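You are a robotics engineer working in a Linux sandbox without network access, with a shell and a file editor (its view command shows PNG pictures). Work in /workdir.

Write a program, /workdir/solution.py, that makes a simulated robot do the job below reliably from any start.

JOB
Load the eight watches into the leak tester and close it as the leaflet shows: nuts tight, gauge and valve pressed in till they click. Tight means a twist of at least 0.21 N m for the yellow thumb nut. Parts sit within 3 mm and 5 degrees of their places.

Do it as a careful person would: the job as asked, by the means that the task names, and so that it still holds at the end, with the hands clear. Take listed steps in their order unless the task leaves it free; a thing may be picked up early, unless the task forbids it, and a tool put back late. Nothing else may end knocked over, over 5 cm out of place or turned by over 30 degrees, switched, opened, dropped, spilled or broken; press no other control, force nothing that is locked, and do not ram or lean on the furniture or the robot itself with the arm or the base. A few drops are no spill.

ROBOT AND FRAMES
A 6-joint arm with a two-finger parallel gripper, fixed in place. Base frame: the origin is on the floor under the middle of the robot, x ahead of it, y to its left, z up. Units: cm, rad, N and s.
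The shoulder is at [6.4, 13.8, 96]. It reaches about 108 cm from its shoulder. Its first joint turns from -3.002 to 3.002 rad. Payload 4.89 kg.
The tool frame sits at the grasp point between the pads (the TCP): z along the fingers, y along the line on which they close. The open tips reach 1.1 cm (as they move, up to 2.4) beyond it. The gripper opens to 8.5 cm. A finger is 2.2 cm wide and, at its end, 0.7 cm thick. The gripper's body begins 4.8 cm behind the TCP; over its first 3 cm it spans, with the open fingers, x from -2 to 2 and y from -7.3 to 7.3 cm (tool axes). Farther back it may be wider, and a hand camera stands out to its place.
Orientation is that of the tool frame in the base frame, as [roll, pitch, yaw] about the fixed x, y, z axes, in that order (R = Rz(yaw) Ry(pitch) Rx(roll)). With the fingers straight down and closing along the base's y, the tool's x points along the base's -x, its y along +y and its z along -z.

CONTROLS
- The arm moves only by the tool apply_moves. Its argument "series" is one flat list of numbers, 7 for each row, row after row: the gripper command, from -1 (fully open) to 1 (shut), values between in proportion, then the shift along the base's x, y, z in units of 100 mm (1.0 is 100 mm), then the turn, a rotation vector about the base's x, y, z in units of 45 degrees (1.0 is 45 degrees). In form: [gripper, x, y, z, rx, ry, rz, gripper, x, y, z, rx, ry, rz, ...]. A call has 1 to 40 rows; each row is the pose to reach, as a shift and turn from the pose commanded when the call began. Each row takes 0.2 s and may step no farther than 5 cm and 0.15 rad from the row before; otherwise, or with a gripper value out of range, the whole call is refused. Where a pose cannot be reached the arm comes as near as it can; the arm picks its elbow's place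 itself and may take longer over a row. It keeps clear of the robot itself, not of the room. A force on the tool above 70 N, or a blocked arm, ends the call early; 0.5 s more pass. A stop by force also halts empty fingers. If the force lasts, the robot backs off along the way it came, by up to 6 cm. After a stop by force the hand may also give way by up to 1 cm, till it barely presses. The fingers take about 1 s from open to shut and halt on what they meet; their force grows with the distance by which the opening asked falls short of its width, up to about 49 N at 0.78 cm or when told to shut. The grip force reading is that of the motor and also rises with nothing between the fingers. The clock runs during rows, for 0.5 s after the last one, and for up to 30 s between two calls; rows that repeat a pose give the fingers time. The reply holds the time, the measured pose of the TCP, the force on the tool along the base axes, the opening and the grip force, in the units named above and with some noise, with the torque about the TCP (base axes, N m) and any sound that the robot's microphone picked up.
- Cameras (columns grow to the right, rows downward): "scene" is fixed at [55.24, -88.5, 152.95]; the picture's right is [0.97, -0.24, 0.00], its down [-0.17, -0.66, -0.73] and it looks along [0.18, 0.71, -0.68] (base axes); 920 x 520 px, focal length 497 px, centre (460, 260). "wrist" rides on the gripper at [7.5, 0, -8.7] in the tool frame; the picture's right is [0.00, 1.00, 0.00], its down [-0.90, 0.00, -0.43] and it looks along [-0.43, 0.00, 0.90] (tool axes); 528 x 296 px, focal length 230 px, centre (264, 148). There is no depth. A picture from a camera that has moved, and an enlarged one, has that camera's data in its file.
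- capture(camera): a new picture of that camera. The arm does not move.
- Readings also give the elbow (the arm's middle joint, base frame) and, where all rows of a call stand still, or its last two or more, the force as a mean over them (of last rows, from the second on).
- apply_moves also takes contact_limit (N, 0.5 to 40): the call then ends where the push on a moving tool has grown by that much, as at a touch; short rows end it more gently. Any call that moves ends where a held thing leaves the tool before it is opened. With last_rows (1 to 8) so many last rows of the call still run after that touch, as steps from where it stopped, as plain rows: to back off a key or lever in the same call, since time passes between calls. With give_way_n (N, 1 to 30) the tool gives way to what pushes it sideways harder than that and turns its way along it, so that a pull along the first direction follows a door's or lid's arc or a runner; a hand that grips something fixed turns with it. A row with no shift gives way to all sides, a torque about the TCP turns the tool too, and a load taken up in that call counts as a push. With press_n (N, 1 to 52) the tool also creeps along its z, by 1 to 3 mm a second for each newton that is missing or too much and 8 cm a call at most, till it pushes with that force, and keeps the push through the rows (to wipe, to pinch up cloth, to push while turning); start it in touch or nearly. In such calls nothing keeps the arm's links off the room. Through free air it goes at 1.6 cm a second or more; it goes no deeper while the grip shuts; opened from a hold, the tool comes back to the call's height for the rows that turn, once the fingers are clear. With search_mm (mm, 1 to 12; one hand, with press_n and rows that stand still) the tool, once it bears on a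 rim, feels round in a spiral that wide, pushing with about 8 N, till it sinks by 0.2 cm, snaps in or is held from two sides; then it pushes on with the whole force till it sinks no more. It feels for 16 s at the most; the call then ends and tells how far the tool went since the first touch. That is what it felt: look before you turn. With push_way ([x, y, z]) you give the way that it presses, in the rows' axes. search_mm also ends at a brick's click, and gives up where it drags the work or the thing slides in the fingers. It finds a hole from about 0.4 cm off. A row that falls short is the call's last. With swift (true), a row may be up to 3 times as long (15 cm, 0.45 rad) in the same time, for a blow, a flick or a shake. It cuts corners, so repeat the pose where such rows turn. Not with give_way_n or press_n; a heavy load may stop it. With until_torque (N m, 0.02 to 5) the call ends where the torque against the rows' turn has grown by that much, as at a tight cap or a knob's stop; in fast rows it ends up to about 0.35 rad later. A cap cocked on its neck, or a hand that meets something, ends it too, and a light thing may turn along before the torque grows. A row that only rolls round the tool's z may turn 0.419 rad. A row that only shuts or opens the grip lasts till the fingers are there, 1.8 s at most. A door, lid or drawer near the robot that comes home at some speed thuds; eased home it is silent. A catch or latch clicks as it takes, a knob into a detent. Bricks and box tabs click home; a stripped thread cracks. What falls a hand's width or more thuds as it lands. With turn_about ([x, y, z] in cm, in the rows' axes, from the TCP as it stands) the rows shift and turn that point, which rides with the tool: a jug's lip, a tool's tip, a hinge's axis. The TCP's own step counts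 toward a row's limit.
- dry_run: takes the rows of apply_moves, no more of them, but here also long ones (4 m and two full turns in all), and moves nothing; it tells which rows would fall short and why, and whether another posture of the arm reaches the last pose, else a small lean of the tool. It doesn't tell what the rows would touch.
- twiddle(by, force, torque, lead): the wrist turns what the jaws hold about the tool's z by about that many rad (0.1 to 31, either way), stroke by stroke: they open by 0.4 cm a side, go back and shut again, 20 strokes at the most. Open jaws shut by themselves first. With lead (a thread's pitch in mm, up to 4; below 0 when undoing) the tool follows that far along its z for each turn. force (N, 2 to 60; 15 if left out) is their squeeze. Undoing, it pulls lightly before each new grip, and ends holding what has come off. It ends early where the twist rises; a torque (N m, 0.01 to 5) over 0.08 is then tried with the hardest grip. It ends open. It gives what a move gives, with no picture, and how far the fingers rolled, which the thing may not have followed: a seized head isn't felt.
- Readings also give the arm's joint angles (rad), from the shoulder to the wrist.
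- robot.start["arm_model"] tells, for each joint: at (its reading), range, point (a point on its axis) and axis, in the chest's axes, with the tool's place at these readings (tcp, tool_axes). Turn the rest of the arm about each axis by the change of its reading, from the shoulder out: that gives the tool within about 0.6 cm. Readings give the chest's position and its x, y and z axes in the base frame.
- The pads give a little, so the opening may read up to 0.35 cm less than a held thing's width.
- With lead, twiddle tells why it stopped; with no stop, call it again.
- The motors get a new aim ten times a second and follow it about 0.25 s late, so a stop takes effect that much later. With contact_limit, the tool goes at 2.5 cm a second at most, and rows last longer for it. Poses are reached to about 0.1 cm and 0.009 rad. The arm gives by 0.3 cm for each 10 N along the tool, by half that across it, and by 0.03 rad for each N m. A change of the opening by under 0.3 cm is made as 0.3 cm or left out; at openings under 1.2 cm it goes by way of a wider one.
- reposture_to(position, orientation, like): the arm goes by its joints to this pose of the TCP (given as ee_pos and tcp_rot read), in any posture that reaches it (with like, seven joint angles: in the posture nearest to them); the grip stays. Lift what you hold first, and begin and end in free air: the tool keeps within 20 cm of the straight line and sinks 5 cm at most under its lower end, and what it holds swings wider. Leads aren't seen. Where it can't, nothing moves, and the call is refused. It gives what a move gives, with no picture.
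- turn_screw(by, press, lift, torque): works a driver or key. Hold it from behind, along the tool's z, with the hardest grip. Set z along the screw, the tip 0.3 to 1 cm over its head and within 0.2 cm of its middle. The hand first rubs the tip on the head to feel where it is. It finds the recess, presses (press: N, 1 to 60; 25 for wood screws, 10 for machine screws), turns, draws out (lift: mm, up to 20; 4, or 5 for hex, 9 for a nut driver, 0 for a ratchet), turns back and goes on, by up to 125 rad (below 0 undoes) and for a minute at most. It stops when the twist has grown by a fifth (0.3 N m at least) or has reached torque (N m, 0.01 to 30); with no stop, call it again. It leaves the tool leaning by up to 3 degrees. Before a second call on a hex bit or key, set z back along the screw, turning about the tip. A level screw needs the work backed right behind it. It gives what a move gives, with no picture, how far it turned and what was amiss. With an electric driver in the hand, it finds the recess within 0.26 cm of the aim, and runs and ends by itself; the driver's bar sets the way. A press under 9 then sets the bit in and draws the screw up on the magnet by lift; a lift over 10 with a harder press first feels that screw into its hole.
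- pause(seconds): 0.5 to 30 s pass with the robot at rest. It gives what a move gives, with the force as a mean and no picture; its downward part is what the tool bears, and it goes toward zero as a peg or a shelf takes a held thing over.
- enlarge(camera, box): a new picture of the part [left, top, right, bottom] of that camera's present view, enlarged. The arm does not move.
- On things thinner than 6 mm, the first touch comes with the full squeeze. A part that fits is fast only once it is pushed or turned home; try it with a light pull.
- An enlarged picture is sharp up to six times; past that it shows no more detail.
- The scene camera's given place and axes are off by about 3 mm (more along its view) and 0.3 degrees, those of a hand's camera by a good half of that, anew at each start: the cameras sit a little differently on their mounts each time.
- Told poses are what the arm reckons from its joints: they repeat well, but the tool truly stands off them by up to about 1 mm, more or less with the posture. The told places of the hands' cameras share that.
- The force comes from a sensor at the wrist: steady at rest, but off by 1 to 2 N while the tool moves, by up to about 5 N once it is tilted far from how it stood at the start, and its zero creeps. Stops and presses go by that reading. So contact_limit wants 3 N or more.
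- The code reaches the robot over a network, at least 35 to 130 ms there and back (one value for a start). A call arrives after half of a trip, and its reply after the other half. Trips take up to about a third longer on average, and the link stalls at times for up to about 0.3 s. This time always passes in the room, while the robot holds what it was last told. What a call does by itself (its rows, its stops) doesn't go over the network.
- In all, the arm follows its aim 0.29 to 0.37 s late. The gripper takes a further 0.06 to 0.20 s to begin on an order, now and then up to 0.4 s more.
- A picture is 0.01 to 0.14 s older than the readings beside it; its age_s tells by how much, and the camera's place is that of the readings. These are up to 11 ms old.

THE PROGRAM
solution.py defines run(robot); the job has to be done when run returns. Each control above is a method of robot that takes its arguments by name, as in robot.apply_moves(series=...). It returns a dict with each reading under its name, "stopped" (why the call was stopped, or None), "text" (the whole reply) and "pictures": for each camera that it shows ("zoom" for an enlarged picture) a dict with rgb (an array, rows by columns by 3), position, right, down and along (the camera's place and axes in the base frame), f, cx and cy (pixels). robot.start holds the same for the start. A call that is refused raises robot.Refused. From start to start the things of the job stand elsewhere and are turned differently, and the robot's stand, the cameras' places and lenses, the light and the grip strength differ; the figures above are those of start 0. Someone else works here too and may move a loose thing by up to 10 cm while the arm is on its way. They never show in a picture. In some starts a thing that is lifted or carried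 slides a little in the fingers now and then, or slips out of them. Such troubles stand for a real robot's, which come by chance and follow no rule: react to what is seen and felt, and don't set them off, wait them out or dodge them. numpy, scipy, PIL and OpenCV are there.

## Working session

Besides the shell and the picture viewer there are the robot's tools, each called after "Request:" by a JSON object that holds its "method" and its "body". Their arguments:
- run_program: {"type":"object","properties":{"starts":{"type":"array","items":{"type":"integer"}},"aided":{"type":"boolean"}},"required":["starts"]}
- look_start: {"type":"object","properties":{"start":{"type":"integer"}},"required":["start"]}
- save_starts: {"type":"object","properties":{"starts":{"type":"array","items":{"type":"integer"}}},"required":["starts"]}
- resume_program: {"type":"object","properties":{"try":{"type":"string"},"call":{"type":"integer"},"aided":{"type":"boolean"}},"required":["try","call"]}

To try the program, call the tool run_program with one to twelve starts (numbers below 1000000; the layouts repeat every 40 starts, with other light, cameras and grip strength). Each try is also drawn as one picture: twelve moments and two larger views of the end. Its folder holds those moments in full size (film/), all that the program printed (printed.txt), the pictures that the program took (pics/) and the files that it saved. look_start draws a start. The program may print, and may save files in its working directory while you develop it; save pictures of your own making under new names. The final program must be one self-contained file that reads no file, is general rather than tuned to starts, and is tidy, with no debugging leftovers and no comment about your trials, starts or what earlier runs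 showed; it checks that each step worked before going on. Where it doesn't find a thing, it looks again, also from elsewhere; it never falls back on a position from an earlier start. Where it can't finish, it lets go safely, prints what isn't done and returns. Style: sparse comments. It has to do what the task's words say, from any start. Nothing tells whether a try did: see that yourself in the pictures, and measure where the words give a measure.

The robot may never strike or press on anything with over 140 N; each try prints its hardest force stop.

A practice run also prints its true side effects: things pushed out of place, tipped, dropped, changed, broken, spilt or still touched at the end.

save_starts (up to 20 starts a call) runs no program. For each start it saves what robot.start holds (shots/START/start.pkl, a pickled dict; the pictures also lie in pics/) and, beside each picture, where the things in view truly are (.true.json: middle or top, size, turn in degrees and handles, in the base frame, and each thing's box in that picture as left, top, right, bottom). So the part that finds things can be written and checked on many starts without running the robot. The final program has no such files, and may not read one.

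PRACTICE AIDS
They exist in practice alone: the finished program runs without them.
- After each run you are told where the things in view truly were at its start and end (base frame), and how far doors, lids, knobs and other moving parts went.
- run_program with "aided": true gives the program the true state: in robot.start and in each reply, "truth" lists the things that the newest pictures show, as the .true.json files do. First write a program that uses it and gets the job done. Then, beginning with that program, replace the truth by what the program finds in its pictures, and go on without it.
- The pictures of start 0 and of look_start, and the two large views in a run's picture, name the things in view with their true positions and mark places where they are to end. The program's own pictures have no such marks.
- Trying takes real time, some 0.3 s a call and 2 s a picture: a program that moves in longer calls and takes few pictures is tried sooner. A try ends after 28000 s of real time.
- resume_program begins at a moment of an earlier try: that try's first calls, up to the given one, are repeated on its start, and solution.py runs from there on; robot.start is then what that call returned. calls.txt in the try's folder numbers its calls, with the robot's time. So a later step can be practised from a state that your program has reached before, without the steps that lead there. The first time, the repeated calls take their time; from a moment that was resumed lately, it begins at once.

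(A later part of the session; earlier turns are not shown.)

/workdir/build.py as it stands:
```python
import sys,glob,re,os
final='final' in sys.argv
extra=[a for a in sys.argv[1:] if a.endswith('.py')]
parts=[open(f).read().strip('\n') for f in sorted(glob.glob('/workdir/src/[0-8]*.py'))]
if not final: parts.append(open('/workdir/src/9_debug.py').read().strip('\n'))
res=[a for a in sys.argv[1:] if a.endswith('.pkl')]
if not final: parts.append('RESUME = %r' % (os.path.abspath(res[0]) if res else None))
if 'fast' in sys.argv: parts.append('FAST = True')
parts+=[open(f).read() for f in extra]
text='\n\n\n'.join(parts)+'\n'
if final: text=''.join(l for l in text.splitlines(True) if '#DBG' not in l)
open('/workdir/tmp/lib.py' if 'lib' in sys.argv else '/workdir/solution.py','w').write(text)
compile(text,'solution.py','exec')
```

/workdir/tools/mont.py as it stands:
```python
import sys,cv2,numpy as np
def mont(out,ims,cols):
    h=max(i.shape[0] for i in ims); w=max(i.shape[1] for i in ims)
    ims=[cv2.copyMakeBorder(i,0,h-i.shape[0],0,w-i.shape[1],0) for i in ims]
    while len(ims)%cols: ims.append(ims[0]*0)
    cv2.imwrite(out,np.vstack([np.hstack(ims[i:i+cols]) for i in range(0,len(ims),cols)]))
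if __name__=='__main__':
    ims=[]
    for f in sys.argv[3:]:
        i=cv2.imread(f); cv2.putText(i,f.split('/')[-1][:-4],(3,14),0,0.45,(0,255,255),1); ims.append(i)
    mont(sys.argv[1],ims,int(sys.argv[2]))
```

Request:
{"method": "run_program", "body": {"starts": [67,63,69,100,101,104,106,108]}}

```text
start 67: the program ran to its end; ended at 1073 s after 528 calls; force stops 0; side effects: none; picture: runs/049_start67/film.png
truly, at the start (base frame, cm): red sealing ring middle [97.6, 37.6, 75.5], turned 10.0 degrees; clear pressure barrel middle [97.8, 15.4, 77.5], turned -151.0 degrees; blue pressure lid middle [94.0, -23.2, 75.7], turned 89.0 degrees; carousel disc middle [72.3, 42.2, 74.8], turned 33.0 degrees; orange spacer middle [72.5, 7.2, 74.6], turned -172.0 degrees; sealed grey watch middle [71.2, -1.0, 74.5], turned 111.0 degrees; sealed grey watch middle [73.8, -33.0, 74.5], turned -74.0 degrees; sealed grey watch middle [68.7, -20.8, 74.5], turned 164.0 degrees; sealed grey watch middle [88.7, -37.7, 74.5], turned 86.0 degrees; carousel disc middle [70.0, 19.3, 74.8], turned -6.0 degrees; orange spacer middle [81.9, 15.9, 74.6], turned -109.0 degrees; sealed grey watch middle [67.0, -29.5, 74.5], turned -22.0 degrees; sealed grey watch middle [78.5, -26.6, 74.5], turned -87.0 degrees; sealed grey watch middle [84.8, -45.1, 74.5], turned 107.0 degrees; sealed grey watch middle [71.4, -43.3, 74.5], turned -102.0 degrees; yellow thumb nut middle [65.8, -48.9, 74.9], turned -148.0 degrees
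truly, at the end (base frame, cm): red sealing ring middle [86.1, -3.5, 75.8], turned -2.0 degrees; clear pressure barrel middle [86.0, -3.4, 79.6], turned -139.0 degrees; blue pressure lid middle [85.2, -4.8, 84.3], turned 150.0 degrees; carousel disc middle [86.0, -3.5, 77.6], turned 0.0 degrees; sealed grey watch middle [82.1, -3.4, 80.5], turned 180.0 degrees; carousel disc middle [86.0, -3.5, 80.4], turned -1.0 degrees; sealed grey watch middle [86.1, 0.5, 77.7], turned 90.0 degrees; sealed grey watch middle [82.1, -3.5, 77.7], turned 179.0 degrees; yellow thumb nut middle [65.8, -48.9, 74.9], turned -148.0 degrees; yellow thumb nut middle [92.8, -46.9, 74.9], turned -9.0 degrees; yellow thumb nut middle [71.4, -54.5, 74.9], turned 79.0 degrees; pressure gauge middle [67.3, 5.2, 75.8], turned -180.0 degrees; red relief valve middle [74.7, -16.8, 74.9], turned 166.0 degrees; fitting holder middle [67.5, -9.5, 74.9], turned -90.0 degrees; leaflet middle [120.3, -5.5, 87.3], turned -87.0 degrees
A spacer slipped out of the fingers.
A barrel slipped out of the fingers.

start 63: the program ran to its end; ended at 896 s after 463 calls; force stops 0; side effects: none; picture: runs/049_start63/film.png
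truly, at the start (base frame, cm): red sealing ring middle [78.4, 43.2, 75.5], turned -17.0 degrees; clear pressure barrel middle [78.1, 23.0, 77.5], turned 176.0 degrees; blue pressure lid middle [72.2, -24.8, 75.7], turned -126.0 degrees; carousel disc middle [51.9, 46.4, 74.8], turned -4.0 degrees; orange spacer middle [52.0, 8.5, 74.6], turned 167.0 degrees; sealed grey watch middle [44.4, -14.1, 74.5], turned -155.0 degrees; sealed grey watch middle [51.5, -28.3, 74.5], turned 28.0 degrees; sealed grey watch middle [46.7, -50.9, 74.5], turned 103.0 degrees; sealed grey watch middle [52.9, -49.8, 74.5], turned 14.0 degrees; carousel disc middle [57.9, 23.1, 74.8], turned 91.0 degrees; orange spacer middle [45.7, 7.9, 74.6], turned -81.0 degrees; sealed grey watch middle [51.8, -13.9, 74.5], turned 52.0 degrees; sealed grey watch middle [47.6, -21.6, 74.5], turned -101.0 degrees; sealed grey watch middle [61.3, -54.4, 74.5], turned -122.0 degrees; sealed grey watch middle [54.4, -36.4, 74.5], turned -93.0 degrees; yellow thumb nut middle [45.1, -29.6, 74.9], turned 69.0 degrees
truly, at the end (base frame, cm): red sealing ring middle [66.0, 1.6, 75.8], turned -46.0 degrees; clear pressure barrel middle [66.0, 1.5, 79.6], turned 169.0 degrees; blue pressure lid middle [67.5, 1.6, 84.3], turned -90.0 degrees; carousel disc middle [66.0, 1.5, 77.6], turned 0.0 degrees; carousel disc middle [66.0, 1.5, 80.4], turned 87.0 degrees; sealed grey watch middle [66.0, -2.4, 77.7], turned -90.0 degrees; yellow thumb nut middle [45.1, -29.6, 74.9], turned 69.0 degrees; yellow thumb nut middle [77.5, -45.5, 74.9], turned 53.0 degrees; yellow thumb nut middle [46.6, -42.4, 74.9], turned 6.0 degrees; pressure gauge middle [54.6, -25.6, 75.5], turned -145.0 degrees; red relief valve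 middle [50.1, -37.8, 74.9], turned -128.0 degrees; fitting holder middle [47.5, -4.5, 74.9], turned -90.0 degrees; leaflet middle [99.5, 2.4, 87.3], turned -87.0 degrees
A barrel slipped out of the fingers.
A barrel slipped out of the fingers.
A lid slipped out of the fingers.

start 69: the program ran to its end; ended at 841 s after 457 calls; force stops 0; side effects: none; picture: runs/049_start69/film.png
truly, at the start (base frame, cm): red sealing ring middle [78.4, 34.2, 75.5], turned 21.0 degrees; clear pressure barrel middle [82.8, 13.3, 77.5], turned 10.0 degrees; blue pressure lid middle [84.3, -42.7, 75.7], turned -26.0 degrees; carousel disc middle [57.8, 34.5, 74.8], turned 72.0 degrees; orange spacer middle [71.5, -25.2, 74.6], turned 111.0 degrees; sealed grey watch middle [64.4, -52.6, 74.5], turned 132.0 degrees; sealed grey watch middle [56.7, -28.7, 74.5], turned -59.0 degrees; sealed grey watch middle [62.5, -60.3, 74.5], turned -16.0 degrees; sealed grey watch middle [55.7, -43.3, 74.5], turned -137.0 degrees; carousel disc middle [62.0, 13.1, 74.8], turned 114.0 degrees; orange spacer middle [57.7, -5.5, 74.6], turned -77.0 degrees; sealed grey watch middle [65.2, -25.6, 74.5], turned -101.0 degrees; sealed grey watch middle [66.2, -32.6, 74.5], turned -85.0 degrees; sealed grey watch middle [64.5, -38.8, 74.5], turned -103.0 degrees; sealed grey watch middle [66.2, -44.7, 74.5], turned -85.0 degrees; yellow thumb nut middle [57.1, -51.6, 74.9], turned -72.0 degrees
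truly, at the end (base frame, cm): red sealing ring middle [76.1, -8.4, 75.8], turned -9.0 degrees; clear pressure barrel middle [76.0, -8.6, 79.6], turned -11.0 degrees; blue pressure lid middle [75.3, -7.2, 84.3], turned 30.0 degrees; carousel disc middle [76.0, -8.6, 80.4], turned 91.0 degrees; carousel disc middle [76.0, -8.5, 77.6], turned 90.0 degrees; yellow thumb nut middle [57.1, -51.6, 74.9], turned -72.0 degrees; yellow thumb nut middle [78.4, -63.7, 74.9], turned -1.0 degrees; yellow thumb nut middle [55.4, -58.2, 74.9], turned -119.0 degrees; pressure gauge middle [88.8, -3.0, 75.8], turned 24.0 degrees; red relief valve middle [55.7, -36.2, 74.9], turned 139.0 degrees; fitting holder middle [57.5, -14.5, 74.9], turned -90.0 degrees; leaflet middle [110.9, 0.3, 87.3], turned -89.0 degrees
A barrel slipped out of the fingers.
A lid slipped out of the fingers.

start 100: the program ran to its end; ended at 1075 s after 568 calls; force stops 0; side effects: none; picture: runs/049_start100/film.png
truly, at the start (base frame, cm): red sealing ring middle [94.6, 17.8, 75.5], turned 21.0 degrees; clear pressure barrel middle [90.9, -4.4, 77.5], turned 133.0 degrees; blue pressure lid middle [89.7, -46.8, 75.7], turned -72.0 degrees; carousel disc middle [69.0, 19.0, 74.8], turned 159.0 degrees; orange spacer middle [65.6, -14.2, 74.6], turned -4.0 degrees; sealed grey watch middle [65.8, -19.6, 74.5], turned -85.0 degrees; sealed grey watch middle [59.3, -44.9, 74.5], turned -116.0 degrees; sealed grey watch middle [79.3, -74.0, 74.5], turned -18.0 degrees; sealed grey watch middle [66.9, -66.8, 74.5], turned 157.0 degrees; carousel disc middle [68.5, -0.2, 74.8], turned -25.0 degrees; orange spacer middle [59.4, -20.4, 74.6], turned 100.0 degrees; sealed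 grey watch middle [68.5, -38.9, 74.5], turned -122.0 degrees; sealed grey watch middle [73.1, -45.2, 74.5], turned -179.0 degrees; sealed grey watch middle [67.6, -30.0, 74.5], turned 1.0 degrees; sealed grey watch middle [65.2, -56.3, 74.5], turned -103.0 degrees; yellow thumb nut middle [60.6, -67.8, 74.9], turned 73.0 degrees
truly, at the end (base frame, cm): red sealing ring middle [81.0, -23.4, 75.8], turned -9.0 degrees; clear pressure barrel middle [81.1, -23.5, 79.6], turned 79.0 degrees; blue pressure lid middle [82.6, -23.5, 84.3], turned -90.0 degrees; carousel disc middle [81.1, -23.6, 77.6], turned 180.0 degrees; carousel disc middle [81.0, -23.6, 80.4], turned 0.0 degrees; yellow thumb nut middle [60.6, -67.8, 74.9], turned 73.0 degrees; yellow thumb nut middle [73.6, -55.5, 74.9], turned 165.0 degrees; yellow thumb nut middle [65.5, -47.8, 74.9], turned -43.0 degrees; pressure gauge middle [68.0, -6.1, 75.5], turned 169.0 degrees; red relief valve middle [68.8, -35.3, 74.9], turned 76.0 degrees; fitting holder middle [62.5, -29.5, 74.9], turned -90.0 degrees; leaflet middle [115.0, -20.0, 87.3], turned -87.0 degrees
A barrel slipped out of the fingers.
A lid slipped out of the fingers.

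start 101: the program ran to its end; ended at 1627 s after 736 calls; force stops 0; side effects: none; picture: runs/049_start101/film.png
truly, at the start (base frame, cm): red sealing ring middle [78.6, 34.4, 75.5], turned 34.0 degrees; clear pressure barrel middle [75.9, 11.6, 77.5], turned -168.0 degrees; blue pressure lid middle [77.6, -30.6, 75.7], turned 66.0 degrees; carousel disc middle [57.2, 42.0, 74.8], turned -121.0 degrees; orange spacer middle [49.9, -1.3, 74.6], turned -67.0 degrees; sealed grey watch middle [50.9, -23.4, 74.5], turned -173.0 degrees; sealed grey watch middle [57.8, -37.6, 74.5], turned 16.0 degrees; sealed grey watch middle [77.6, -57.5, 74.5], turned -136.0 degrees; sealed grey watch middle [50.5, -47.3, 74.5], turned -117.0 degrees; carousel disc middle [58.4, 24.1, 74.8], turned 92.0 degrees; orange spacer middle [61.7, 5.6, 74.6], turned -105.0 degrees; sealed grey watch middle [50.9, -31.8, 74.5], turned -50.0 degrees; sealed grey watch middle [59.7, -29.6, 74.5], turned -93.0 degrees; sealed grey watch middle [56.3, -52.2, 74.5], turned 180.0 degrees; sealed grey watch middle [60.3, -44.3, 74.5], turned -94.0 degrees; yellow thumb nut middle [52.0, -60.2, 74.9], turned -90.0 degrees
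truly, at the end (base frame, cm): red sealing ring middle [71.0, -8.5, 75.8], turned 8.0 degrees; clear pressure barrel middle [71.1, -8.5, 79.6], turned 0.0 degrees; blue pressure lid middle [70.2, -7.2, 84.3], turned 31.0 degrees; carousel disc middle [71.0, -8.4, 80.4], turned 179.0 degrees; carousel disc middle [71.0, -8.4, 77.6], turned 90.0 degrees; sealed grey watch middle [71.1, -4.5, 77.7], turned 91.0 degrees; yellow thumb nut middle [52.0, -60.2, 74.9], turned -90.0 degrees; yellow thumb nut middle [62.5, -57.5, 74.9], turned -102.0 degrees; yellow thumb nut middle [71.4, -57.3, 74.9], turned 163.0 degrees; pressure gauge middle [56.3, -11.5, 75.5], turned 138.0 degrees; red relief valve middle [59.8, -22.7, 74.9], turned -173.0 degrees; leaflet middle [102.7, -5.4, 87.3], turned -90.0 degrees; fitting holder middle [51.6, -14.2, 74.9], turned -97.0 degrees
A watch slipped out of the fingers.
A watch slipped out of the fingers.
A barrel slipped out of the fingers.
A watch slipped out of the fingers.
A lid slipped out of the fingers.

start 104: the program ran to its end; ended at 1217 s after 599 calls; force stops 0; side effects: none; picture: runs/049_start104/film.png
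truly, at the start (base frame, cm): red sealing ring middle [88.8, -23.2, 75.5], turned -35.0 degrees; clear pressure barrel middle [75.1, -43.4, 77.5], turned 30.0 degrees; blue pressure lid middle [41.4, -77.1, 75.7], turned -177.0 degrees; carousel disc middle [72.5, -12.3, 74.8], turned -161.0 degrees; orange spacer middle [48.3, -40.1, 74.6], turned 57.0 degrees; sealed grey watch middle [25.8, -56.0, 74.5], turned -42.0 degrees; sealed grey watch middle [15.6, -65.2, 74.5], turned -116.0 degrees; sealed grey watch middle [20.3, -59.1, 74.5], turned -153.0 degrees; sealed grey watch middle [5.9, -80.3, 74.5], turned -50.0 degrees; carousel disc middle [60.9, -26.7, 74.8], turned -26.0 degrees; orange spacer middle [50.3, -35.8, 74.6], turned 139.0 degrees; sealed grey watch middle [29.8, -51.2, 74.5], turned -127.0 degrees; sealed grey watch middle [30.3, -60.8, 74.5], turned -137.0 degrees; sealed grey watch middle [26.1, -64.7, 74.5], turned -150.0 degrees; sealed grey watch middle [17.6, -72.3, 74.5], turned -157.0 degrees; yellow thumb nut middle [14.2, -85.6, 74.9], turned 116.0 degrees
truly, at the end (base frame, cm): red sealing ring middle [54.8, -52.7, 75.8], turned -66.0 degrees; clear pressure barrel middle [54.9, -52.7, 79.6], turned 16.0 degrees; blue pressure lid middle [55.9, -53.8, 84.3], turned -135.0 degrees; carousel disc middle [54.8, -52.7, 80.4], turned 137.0 degrees; sealed grey watch middle [57.5, -49.9, 80.5], turned 46.0 degrees; carousel disc middle [54.8, -52.6, 77.6], turned -45.0 degrees; sealed grey watch middle [57.6, -49.8, 77.7], turned 45.0 degrees; yellow thumb nut middle [14.2, -85.6, 74.9], turned 116.0 degrees; yellow thumb nut middle [21.9, -87.1, 74.9], turned 176.0 degrees; yellow thumb nut middle [13.3, -75.9, 74.9], turned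 -46.0 degrees; pressure gauge middle [33.5, -54.2, 75.5], turned -59.0 degrees; red relief valve middle [45.7, -29.2, 74.9], turned -123.0 degrees; fitting holder middle [37.5, -43.8, 74.9], turned -135.0 degrees; leaflet middle [78.6, -77.7, 87.3], turned -135.0 degrees
A disc slipped out of the fingers.
A barrel slipped out of the fingers.
A watch slipped out of the fingers.

start 106: the program ran to its end; ended at 1396 s after 609 calls; force stops 0; side effects: none; picture: runs/049_start106/film.png
truly, at the start (base frame, cm): red sealing ring middle [77.2, 36.5, 75.5], turned 1.0 degrees; clear pressure barrel middle [77.1, 15.2, 77.5], turned 91.0 degrees; blue pressure lid middle [75.0, -27.3, 75.7], turned 67.0 degrees; carousel disc middle [57.2, 38.6, 74.8], turned 158.0 degrees; orange spacer middle [64.3, 25.0, 74.6], turned 150.0 degrees; sealed grey watch middle [53.7, -23.6, 74.5], turned 3.0 degrees; sealed grey watch middle [55.7, -30.4, 74.5], turned -93.0 degrees; sealed grey watch middle [57.1, -38.1, 74.5], turned -123.0 degrees; sealed grey watch middle [66.0, -59.9, 74.5], turned -98.0 degrees; carousel disc middle [59.6, 13.6, 74.8], turned -104.0 degrees; orange spacer middle [49.1, 1.5, 74.6], turned 179.0 degrees; sealed grey watch middle [59.3, -51.5, 74.5], turned -115.0 degrees; sealed grey watch middle [75.6, -45.9, 74.5], turned 167.0 degrees; sealed grey watch middle [67.2, -47.7, 74.5], turned 79.0 degrees; sealed grey watch middle [52.8, -44.3, 74.5], turned -95.0 degrees; yellow thumb nut middle [51.0, -62.1, 74.9], turned 131.0 degrees
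truly, at the end (base frame, cm): 
A barrel slipped out of the fingers.
A watch slipped out of the fingers.
A watch slipped out of the fingers.
A lid slipped out of the fingers.

start 108: the program ran to its end; ended at 796 s after 435 calls; force stops 0; side effects: none; picture: runs/049_start108/film.png
truly, at the start (base frame, cm): red sealing ring middle [77.7, 44.9, 75.5], turned -1.0 degrees; clear pressure barrel middle [71.4, 22.7, 77.5], turned 29.0 degrees; blue pressure lid middle [73.8, -22.1, 75.7], turned 31.0 degrees; carousel disc middle [54.5, 49.2, 74.8], turned 156.0 degrees; orange spacer middle [47.5, 13.5, 74.6], turned -2.0 degrees; sealed grey watch middle [54.2, -25.8, 74.5], turned -82.0 degrees; sealed grey watch middle [53.7, -44.7, 74.5], turned 54.0 degrees; sealed grey watch middle [47.3, -47.3, 74.5], turned -165.0 degrees; sealed grey watch middle [45.2, -36.0, 74.5], turned -77.0 degrees; carousel disc middle [51.4, 27.3, 74.8], turned -6.0 degrees; orange spacer middle [46.6, 7.6, 74.6], turned 26.0 degrees; sealed grey watch middle [48.4, -13.6, 74.5], turned -95.0 degrees; sealed grey watch middle [80.6, -38.8, 74.5], turned 7.0 degrees; sealed grey watch middle [46.9, -29.2, 74.5], turned -126.0 degrees; sealed grey watch middle [52.0, -37.9, 74.5], turned -91.0 degrees; yellow thumb nut middle [63.9, -43.9, 74.9], turned -44.0 degrees
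truly, at the end (base frame, cm): red sealing ring middle [65.9, 1.6, 75.8], turned -31.0 degrees; clear pressure barrel middle [65.9, 1.6, 79.6], turned 17.0 degrees; blue pressure lid middle [65.2, 2.9, 84.3], turned 31.0 degrees; carousel disc middle [66.0, 1.4, 80.4], turned 89.0 degrees; sealed grey watch middle [66.0, 5.4, 77.7], turned 89.0 degrees; carousel disc middle [66.0, 1.5, 77.6], turned 0.0 degrees; yellow thumb nut middle [63.9, -43.9, 74.9], turned -44.0 degrees; yellow thumb nut middle [45.0, -42.0, 74.9], turned -100.0 degrees; yellow thumb nut middle [47.6, -22.2, 74.9], turned 89.0 degrees; pressure gauge middle [52.1, -13.2, 75.5], turned -117.0 degrees; red relief valve middle [56.2, -21.2, 74.9], turned -24.0 degrees; fitting holder middle [47.5, -4.5, 74.9], turned -90.0 degrees; leaflet middle [98.5, 4.8, 87.3], turned -91.0 degrees
A barrel slipped out of the fingers.
```

View /workdir/runs/049_start106/film.png

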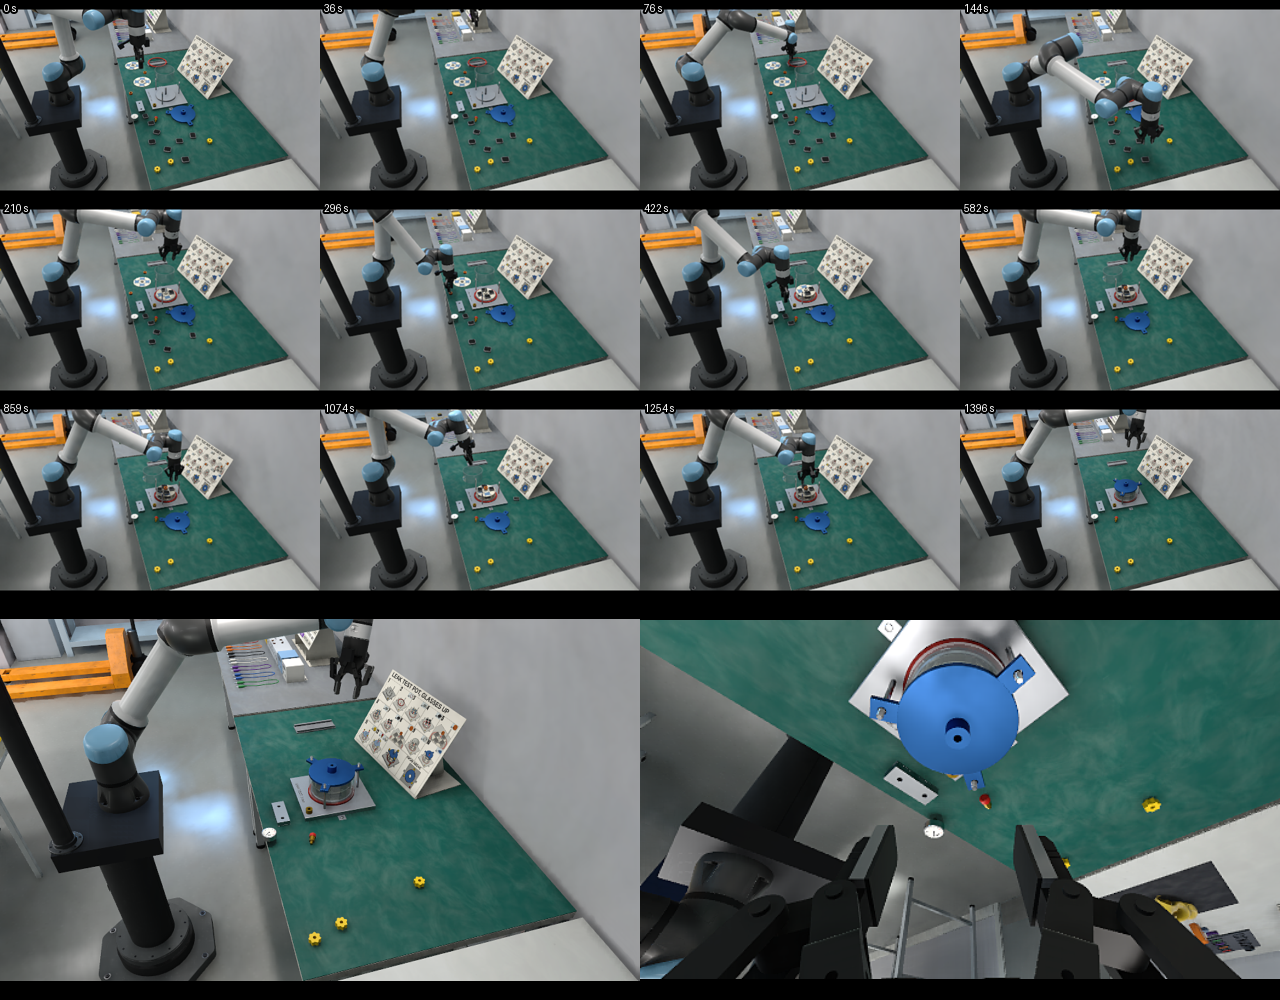

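```bash
cd /workdir; cp -r src tmp/src_v13; cat tools/tops.py; grep -v "^  move" runs/049_start106/log.txt | cut -c1-150 | sed -n '/===== barrel/,$p' | grep -v -E "^(close|gripped|in hand|lowered|crown|$)" | head -70
```

```text
# python3 tools/tops.py out run... : the record views of the tester after each spacer
import sys,glob,json,cv2,numpy as np
sys.path.insert(0,'/workdir/tools')
from mont import mont
def tops(run):
    L=[(f,json.load(open(f))) for f in sorted(glob.glob(run+'/pics/*zoom.json'),key=lambda f:int(f.split('/')[-1].split('_')[0]))]
    key=[k for k in L[-1][1] if 'pos' in k][0]
    p=np.array(L[-1][1][key])
    return [f[:-4]+'png' for f,j in L if np.linalg.norm(np.array(j[key])-p)<0.5]
def orange(im):
    h,s,v=cv2.split(cv2.cvtColor(im[110:190,220:310],cv2.COLOR_BGR2HSV))
    return ((h>6)&(h<22)&(s>120)&(v>60)).mean()>0.015
if __name__=='__main__':
    ims=[]
    for run in sys.argv[2:]:
        T=[cv2.imread(f) for f in tops(run)]; o=[orange(t) for t in T]
        for k in [k for k in range(len(T)-1) if o[k] and not o[k+1]]:
            im=cv2.resize(T[k][50:250,164:364],None,fx=1.4,fy=1.4); cv2.putText(im,run[-7:]+' %d'%k,(3,14),0,0.5,(255,0,0),2); ims.append(im)
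    mont(sys.argv[1],ims,6)
===== barrel call 307 time 556.6 cpu 35
plan barrel[76.92 15.18 73.94 y0.0 t0.1] s0.88 c1.00 n276 final tool [76.92 22.32 81.66 y-180.0 t179.9] cost 0.41 0.8 goal [70.92 -8.47 76.04 y-15.1 t
TESTDROP barrel
SLIPPED barrel [73.03 -0.03 86.66 y-10.0 t0.3] 578.0 2.32 0.1 
SEARCH barrel 1
changes [[69.2, -10.1, 76.9], [75.7, -10.9, 76.9], [76.0, -6.7, 76.9]]
INSPECT [73.1 -0.  79.4] 4 barrel[76.82 -2.57 91.25 y0.3 t35.5] s0.19 c1.00 n329 TRUTH []
INSPECT [69.4 -9.9 79.9] 3 barrel[71.87 -9.08 81.41 y0.0 t55.1] s0.28 c1.00 n510 TRUTH []
INSPECT [ 75.3 -10.6  79.9] 4 barrel[69.61 -9.16 81.03 y-0.0 t52.9] s0.30 c1.00 n557 TRUTH []
INSPECT [75.6 -6.8 79.8] 4 barrel[69.62 -7.49 81.06 y-0.0 t53.2] s0.27 c1.00 n551 TRUTH []
INSPECT [66.9 11.9 77.6] 5 barrel[68.31 16.62 73.95 y0.0 t0.2] s0.80 c1.00 n751 TRUTH []
placed watch[74.89 -8.64 79.96 y-1.7 t0.6] s0.93 c1.00 n100 [0.05 -0.27 -0.01 y-3.3 t0.5]
placed watch[70.96 -12.11 79.93 y-91.3 t9.6] s0.41 c1.00 n100 [-0.27 -0.07 -0.04 y-2.8 t9.5]
INSPECT [ 71.  -12.4  80.5] 1 watch[70.20 -11.88 80.18 y70.7 t5.8] s0.90 c0.94 n292 TRUTH []
placed watch[71.10 -4.58 79.96 y88.2 t0.9] s0.91 c1.00 n100 [-0.01 -0.27 -0.01 y-3.3 t0.9]
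placed watch[66.93 -8.45 80.02 y179.5 t6.6] s0.34 c0.94 n100 [0.10 -0.14 0.06 y-2.0 t6.6]
INSPECT [67.  -8.6 80.5] 1 watch[66.99 -7.57 80.19 y-14.9 t6.3] s0.89 c1.00 n300 TRUTH []
disc now False disc[70.92 -8.47 79.59 y88.1 t0.0] s1.00 c1.00 n87 same 0.87 [0.01 0.01 0.02 y-3.4 t0.0]
plan watch[70.20 -11.88 80.18 y70.7 t5.8] s0.90 c0.94 n292 RELAY tool [70.60 -11.49 82.83 y74.3 t147.3] cost 2.27 0.8 goal [90.00 -16.00 73.94 y70.9 t
forget lid[76.41 -27.80 73.95 y36.5 t0.2] s0.98 c1.00 n195
forget gauge[46.88 -24.99 73.95 y0.1 t0.0] s0.78 c0.80 n134
disc now True disc[70.91 -8.48 79.58 y88.1 t0.0] s1.00 c1.00 n103 same 0.82 [-0.00 0.02 0.02 y-3.5 t0.0]
plan watch[66.99 -7.57 80.19 y-14.9 t6.3] s0.89 c1.00 n300 RELAY tool [67.39 -7.97 82.84 y168.1 t152.2] cost 2.02 0.8 goal [82.00 10.00 73.94 y-15.1 t
SLIPPED watch [68.17 -6.20 83.98 y-15.4 t3.7] 979.5 3.61 0.0 
SEARCH watch 1
changes [[70.4, -12.2, 76.9]]
INSPECT [ 70.4 -11.7  80.7] 2 watch[70.79 -12.32 78.92 y88.4 t0.4] s0.00 c0.00 n0 TRUTH []
INSPECT [63.8 10.5 77. ] 4 watch[65.18 10.82 78.78 y134.1 t90.1] s0.23 c0.80 n196 TRUTH []
INSPECT [68.2 -6.2 80.7] 2 watch[67.09 -7.68 80.18 y-11.6 t5.8] s0.89 c1.00 n300 TRUTH []
disc now True disc[70.94 -8.44 79.58 y88.3 t0.0] s1.00 c1.00 n96 same 1.00 [0.04 -0.01 0.02 y0.2 t0.0]
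plan watch[67.09 -7.68 80.18 y-11.6 t5.8] s0.89 c1.00 n300 RELAY tool [67.50 -8.04 82.83 y171.2 t152.6] cost 2.04 0.8 goal [82.00 10.00 73.94 y-11.7 t
disc now True disc[70.95 -8.45 79.58 y88.4 t0.0] s1.00 c1.00 n112 same 0.99 [0.04 -0.01 0.02 y0.3 t0.0]
placed watch[74.83 -8.61 79.97 y-2.1 t0.6] s0.96 c1.00 n100 [0.00 0.01 -0.00 y-0.2 t0.6]
placed watch[71.14 -4.57 79.93 y88.3 t0.5] s0.91 c0.94 n100 [0.02 -0.07 -0.04 y0.2 t0.6]
disc now False disc[70.94 -8.47 79.58 y88.4 t0.0] s1.00 c1.00 n112 same 1.00 [0.01 -0.00 0.02 y0.3 t0.0]
plan watch[82.00 10.00 73.94 y-11.7 t0.0] s0.00 c0.00 n0 final tool [82.00 10.00 76.41 y168.3 t180.0] cost 0.59 0.8 goal [70.80 -12.38 79.97 y-91.9 t0
placed watch[67.11 -8.39 79.99 y178.3 t0.4] s0.96 c1.00 n100 [-0.08 0.04 0.03 y0.2 t0.4]
disc now False disc[70.96 -8.45 79.59 y89.3 t0.0] s1.00 c1.00 n88 same 0.85 [0.03 -0.02 0.02 y1.2 t0.0]
plan watch[90.01 -16.04 73.94 y71.1 t0.1] s0.00 c0.00 n0 final tool [90.01 -16.04 76.41 y-108.9 t179.9] cost 0.65 0.8 goal [70.80 -12.38 79.97 y-91.9 
SLIPPED watch [70.81 -12.37 82.08 y-91.9 t0.3] 1204.5 3.56 0.0 
SEARCH watch 1
changes [[71.0, -12.8, 76.9]]
INSPECT [ 71.  -12.3  80.8] 2 watch[70.90 -12.40 79.97 y90.4 t0.4] s0.82 c0.98 n295 TRUTH []
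disc now True disc[70.97 -8.46 79.59 y85.4 t0.0] s1.00 c1.00 n75 same 0.98 [0.02 -0.03 0.03 y-2.6 t0.0]
plan watch[70.90 -12.40 79.97 y90.4 t0.4] s0.82 c0.98 n295 final tool [70.91 -12.38 82.71 y-89.6 t179.6] cost 2.35 0.8 goal [70.80 -12.38 79.97 y-91.9
placed watch[70.85 -12.35 79.95 y-92.1 t2.1] s0.88 c0.83 n100 [-0.03 0.05 -0.02 y-0.2 t2.1]
plan barrel[68.31 16.62 73.94 y0.0 t0.0] s0.80 c1.00 n751 final tool [66.46 23.52 81.66 y-165.0 t180.0] cost 0.41 0.8 goal [70.92 -8.47 76.04 y-30.1 t
placed barrel[70.95 -8.45 76.08 y-30.1 t0.2] s0.75 c1.00 n153 [0.02 0.03 0.04 y0.0 t0.2]
===== lid call 572 time 1314.6 cpu 287
placed watch[74.85 -8.53 79.95 y-1.5 t0.5] s0.98 c1.00 n100 [0.01 0.09 -0.01 y0.5 t0.5]
placed watch[71.11 -4.58 79.98 y88.9 t0.9] s0.90 c1.00 n100 [0.01 -0.04 0.01 y0.9 t0.9]
placed watch[67.14 -8.31 79.98 y178.0 t0.7] s0.97 c0.94 n100 [-0.10 -0.04 0.02 y-0.1 t0.7]
placed watch[70.85 -12.41 79.88 y-92.0 t1.2] s0.95 c0.94 n100 [0.03 0.05 -0.08 y-0.1 t1.3]
plan lid[70.82 -32.90 73.95 y36.7 t0.1] s0.93 c1.00 n138 final tool [70.81 -32.90 77.81 y156.7 t179.9] cost 0.44 0.8 goal [70.92 -8.47 82.54 y-0.1 t0.
TESTDROP lid
SLIPPED lid [70.93 -8.45 86.10 y-0.2 t0.2] 1350.3 4.65 0.0 
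SEARCH lid 1
changes [[71.8, -8.6, 76.9], [61.0, -3.2, 76.9]]
INSPECT [70.9 -8.4 84.4] 2 lid[70.96 -8.46 82.53 y0.1 t0.1] s0.91 c1.00 n555 TRUTH []
placed lid[70.91 -8.49 82.51 y-0.0 t0.3] s0.91 c1.00 n299 [-0.01 -0.03 -0.04 y0.1 t0.3]
```

```bash
cd /workdir && python3 build.py final && python3 tools/lint.py; wc -l solution.py; python3 build.py
```

```text
unused top ['run']
2317 lines; docstrings 73 comments 8 longest 120 over120 0 triple blank 0
2317 solution.py
```

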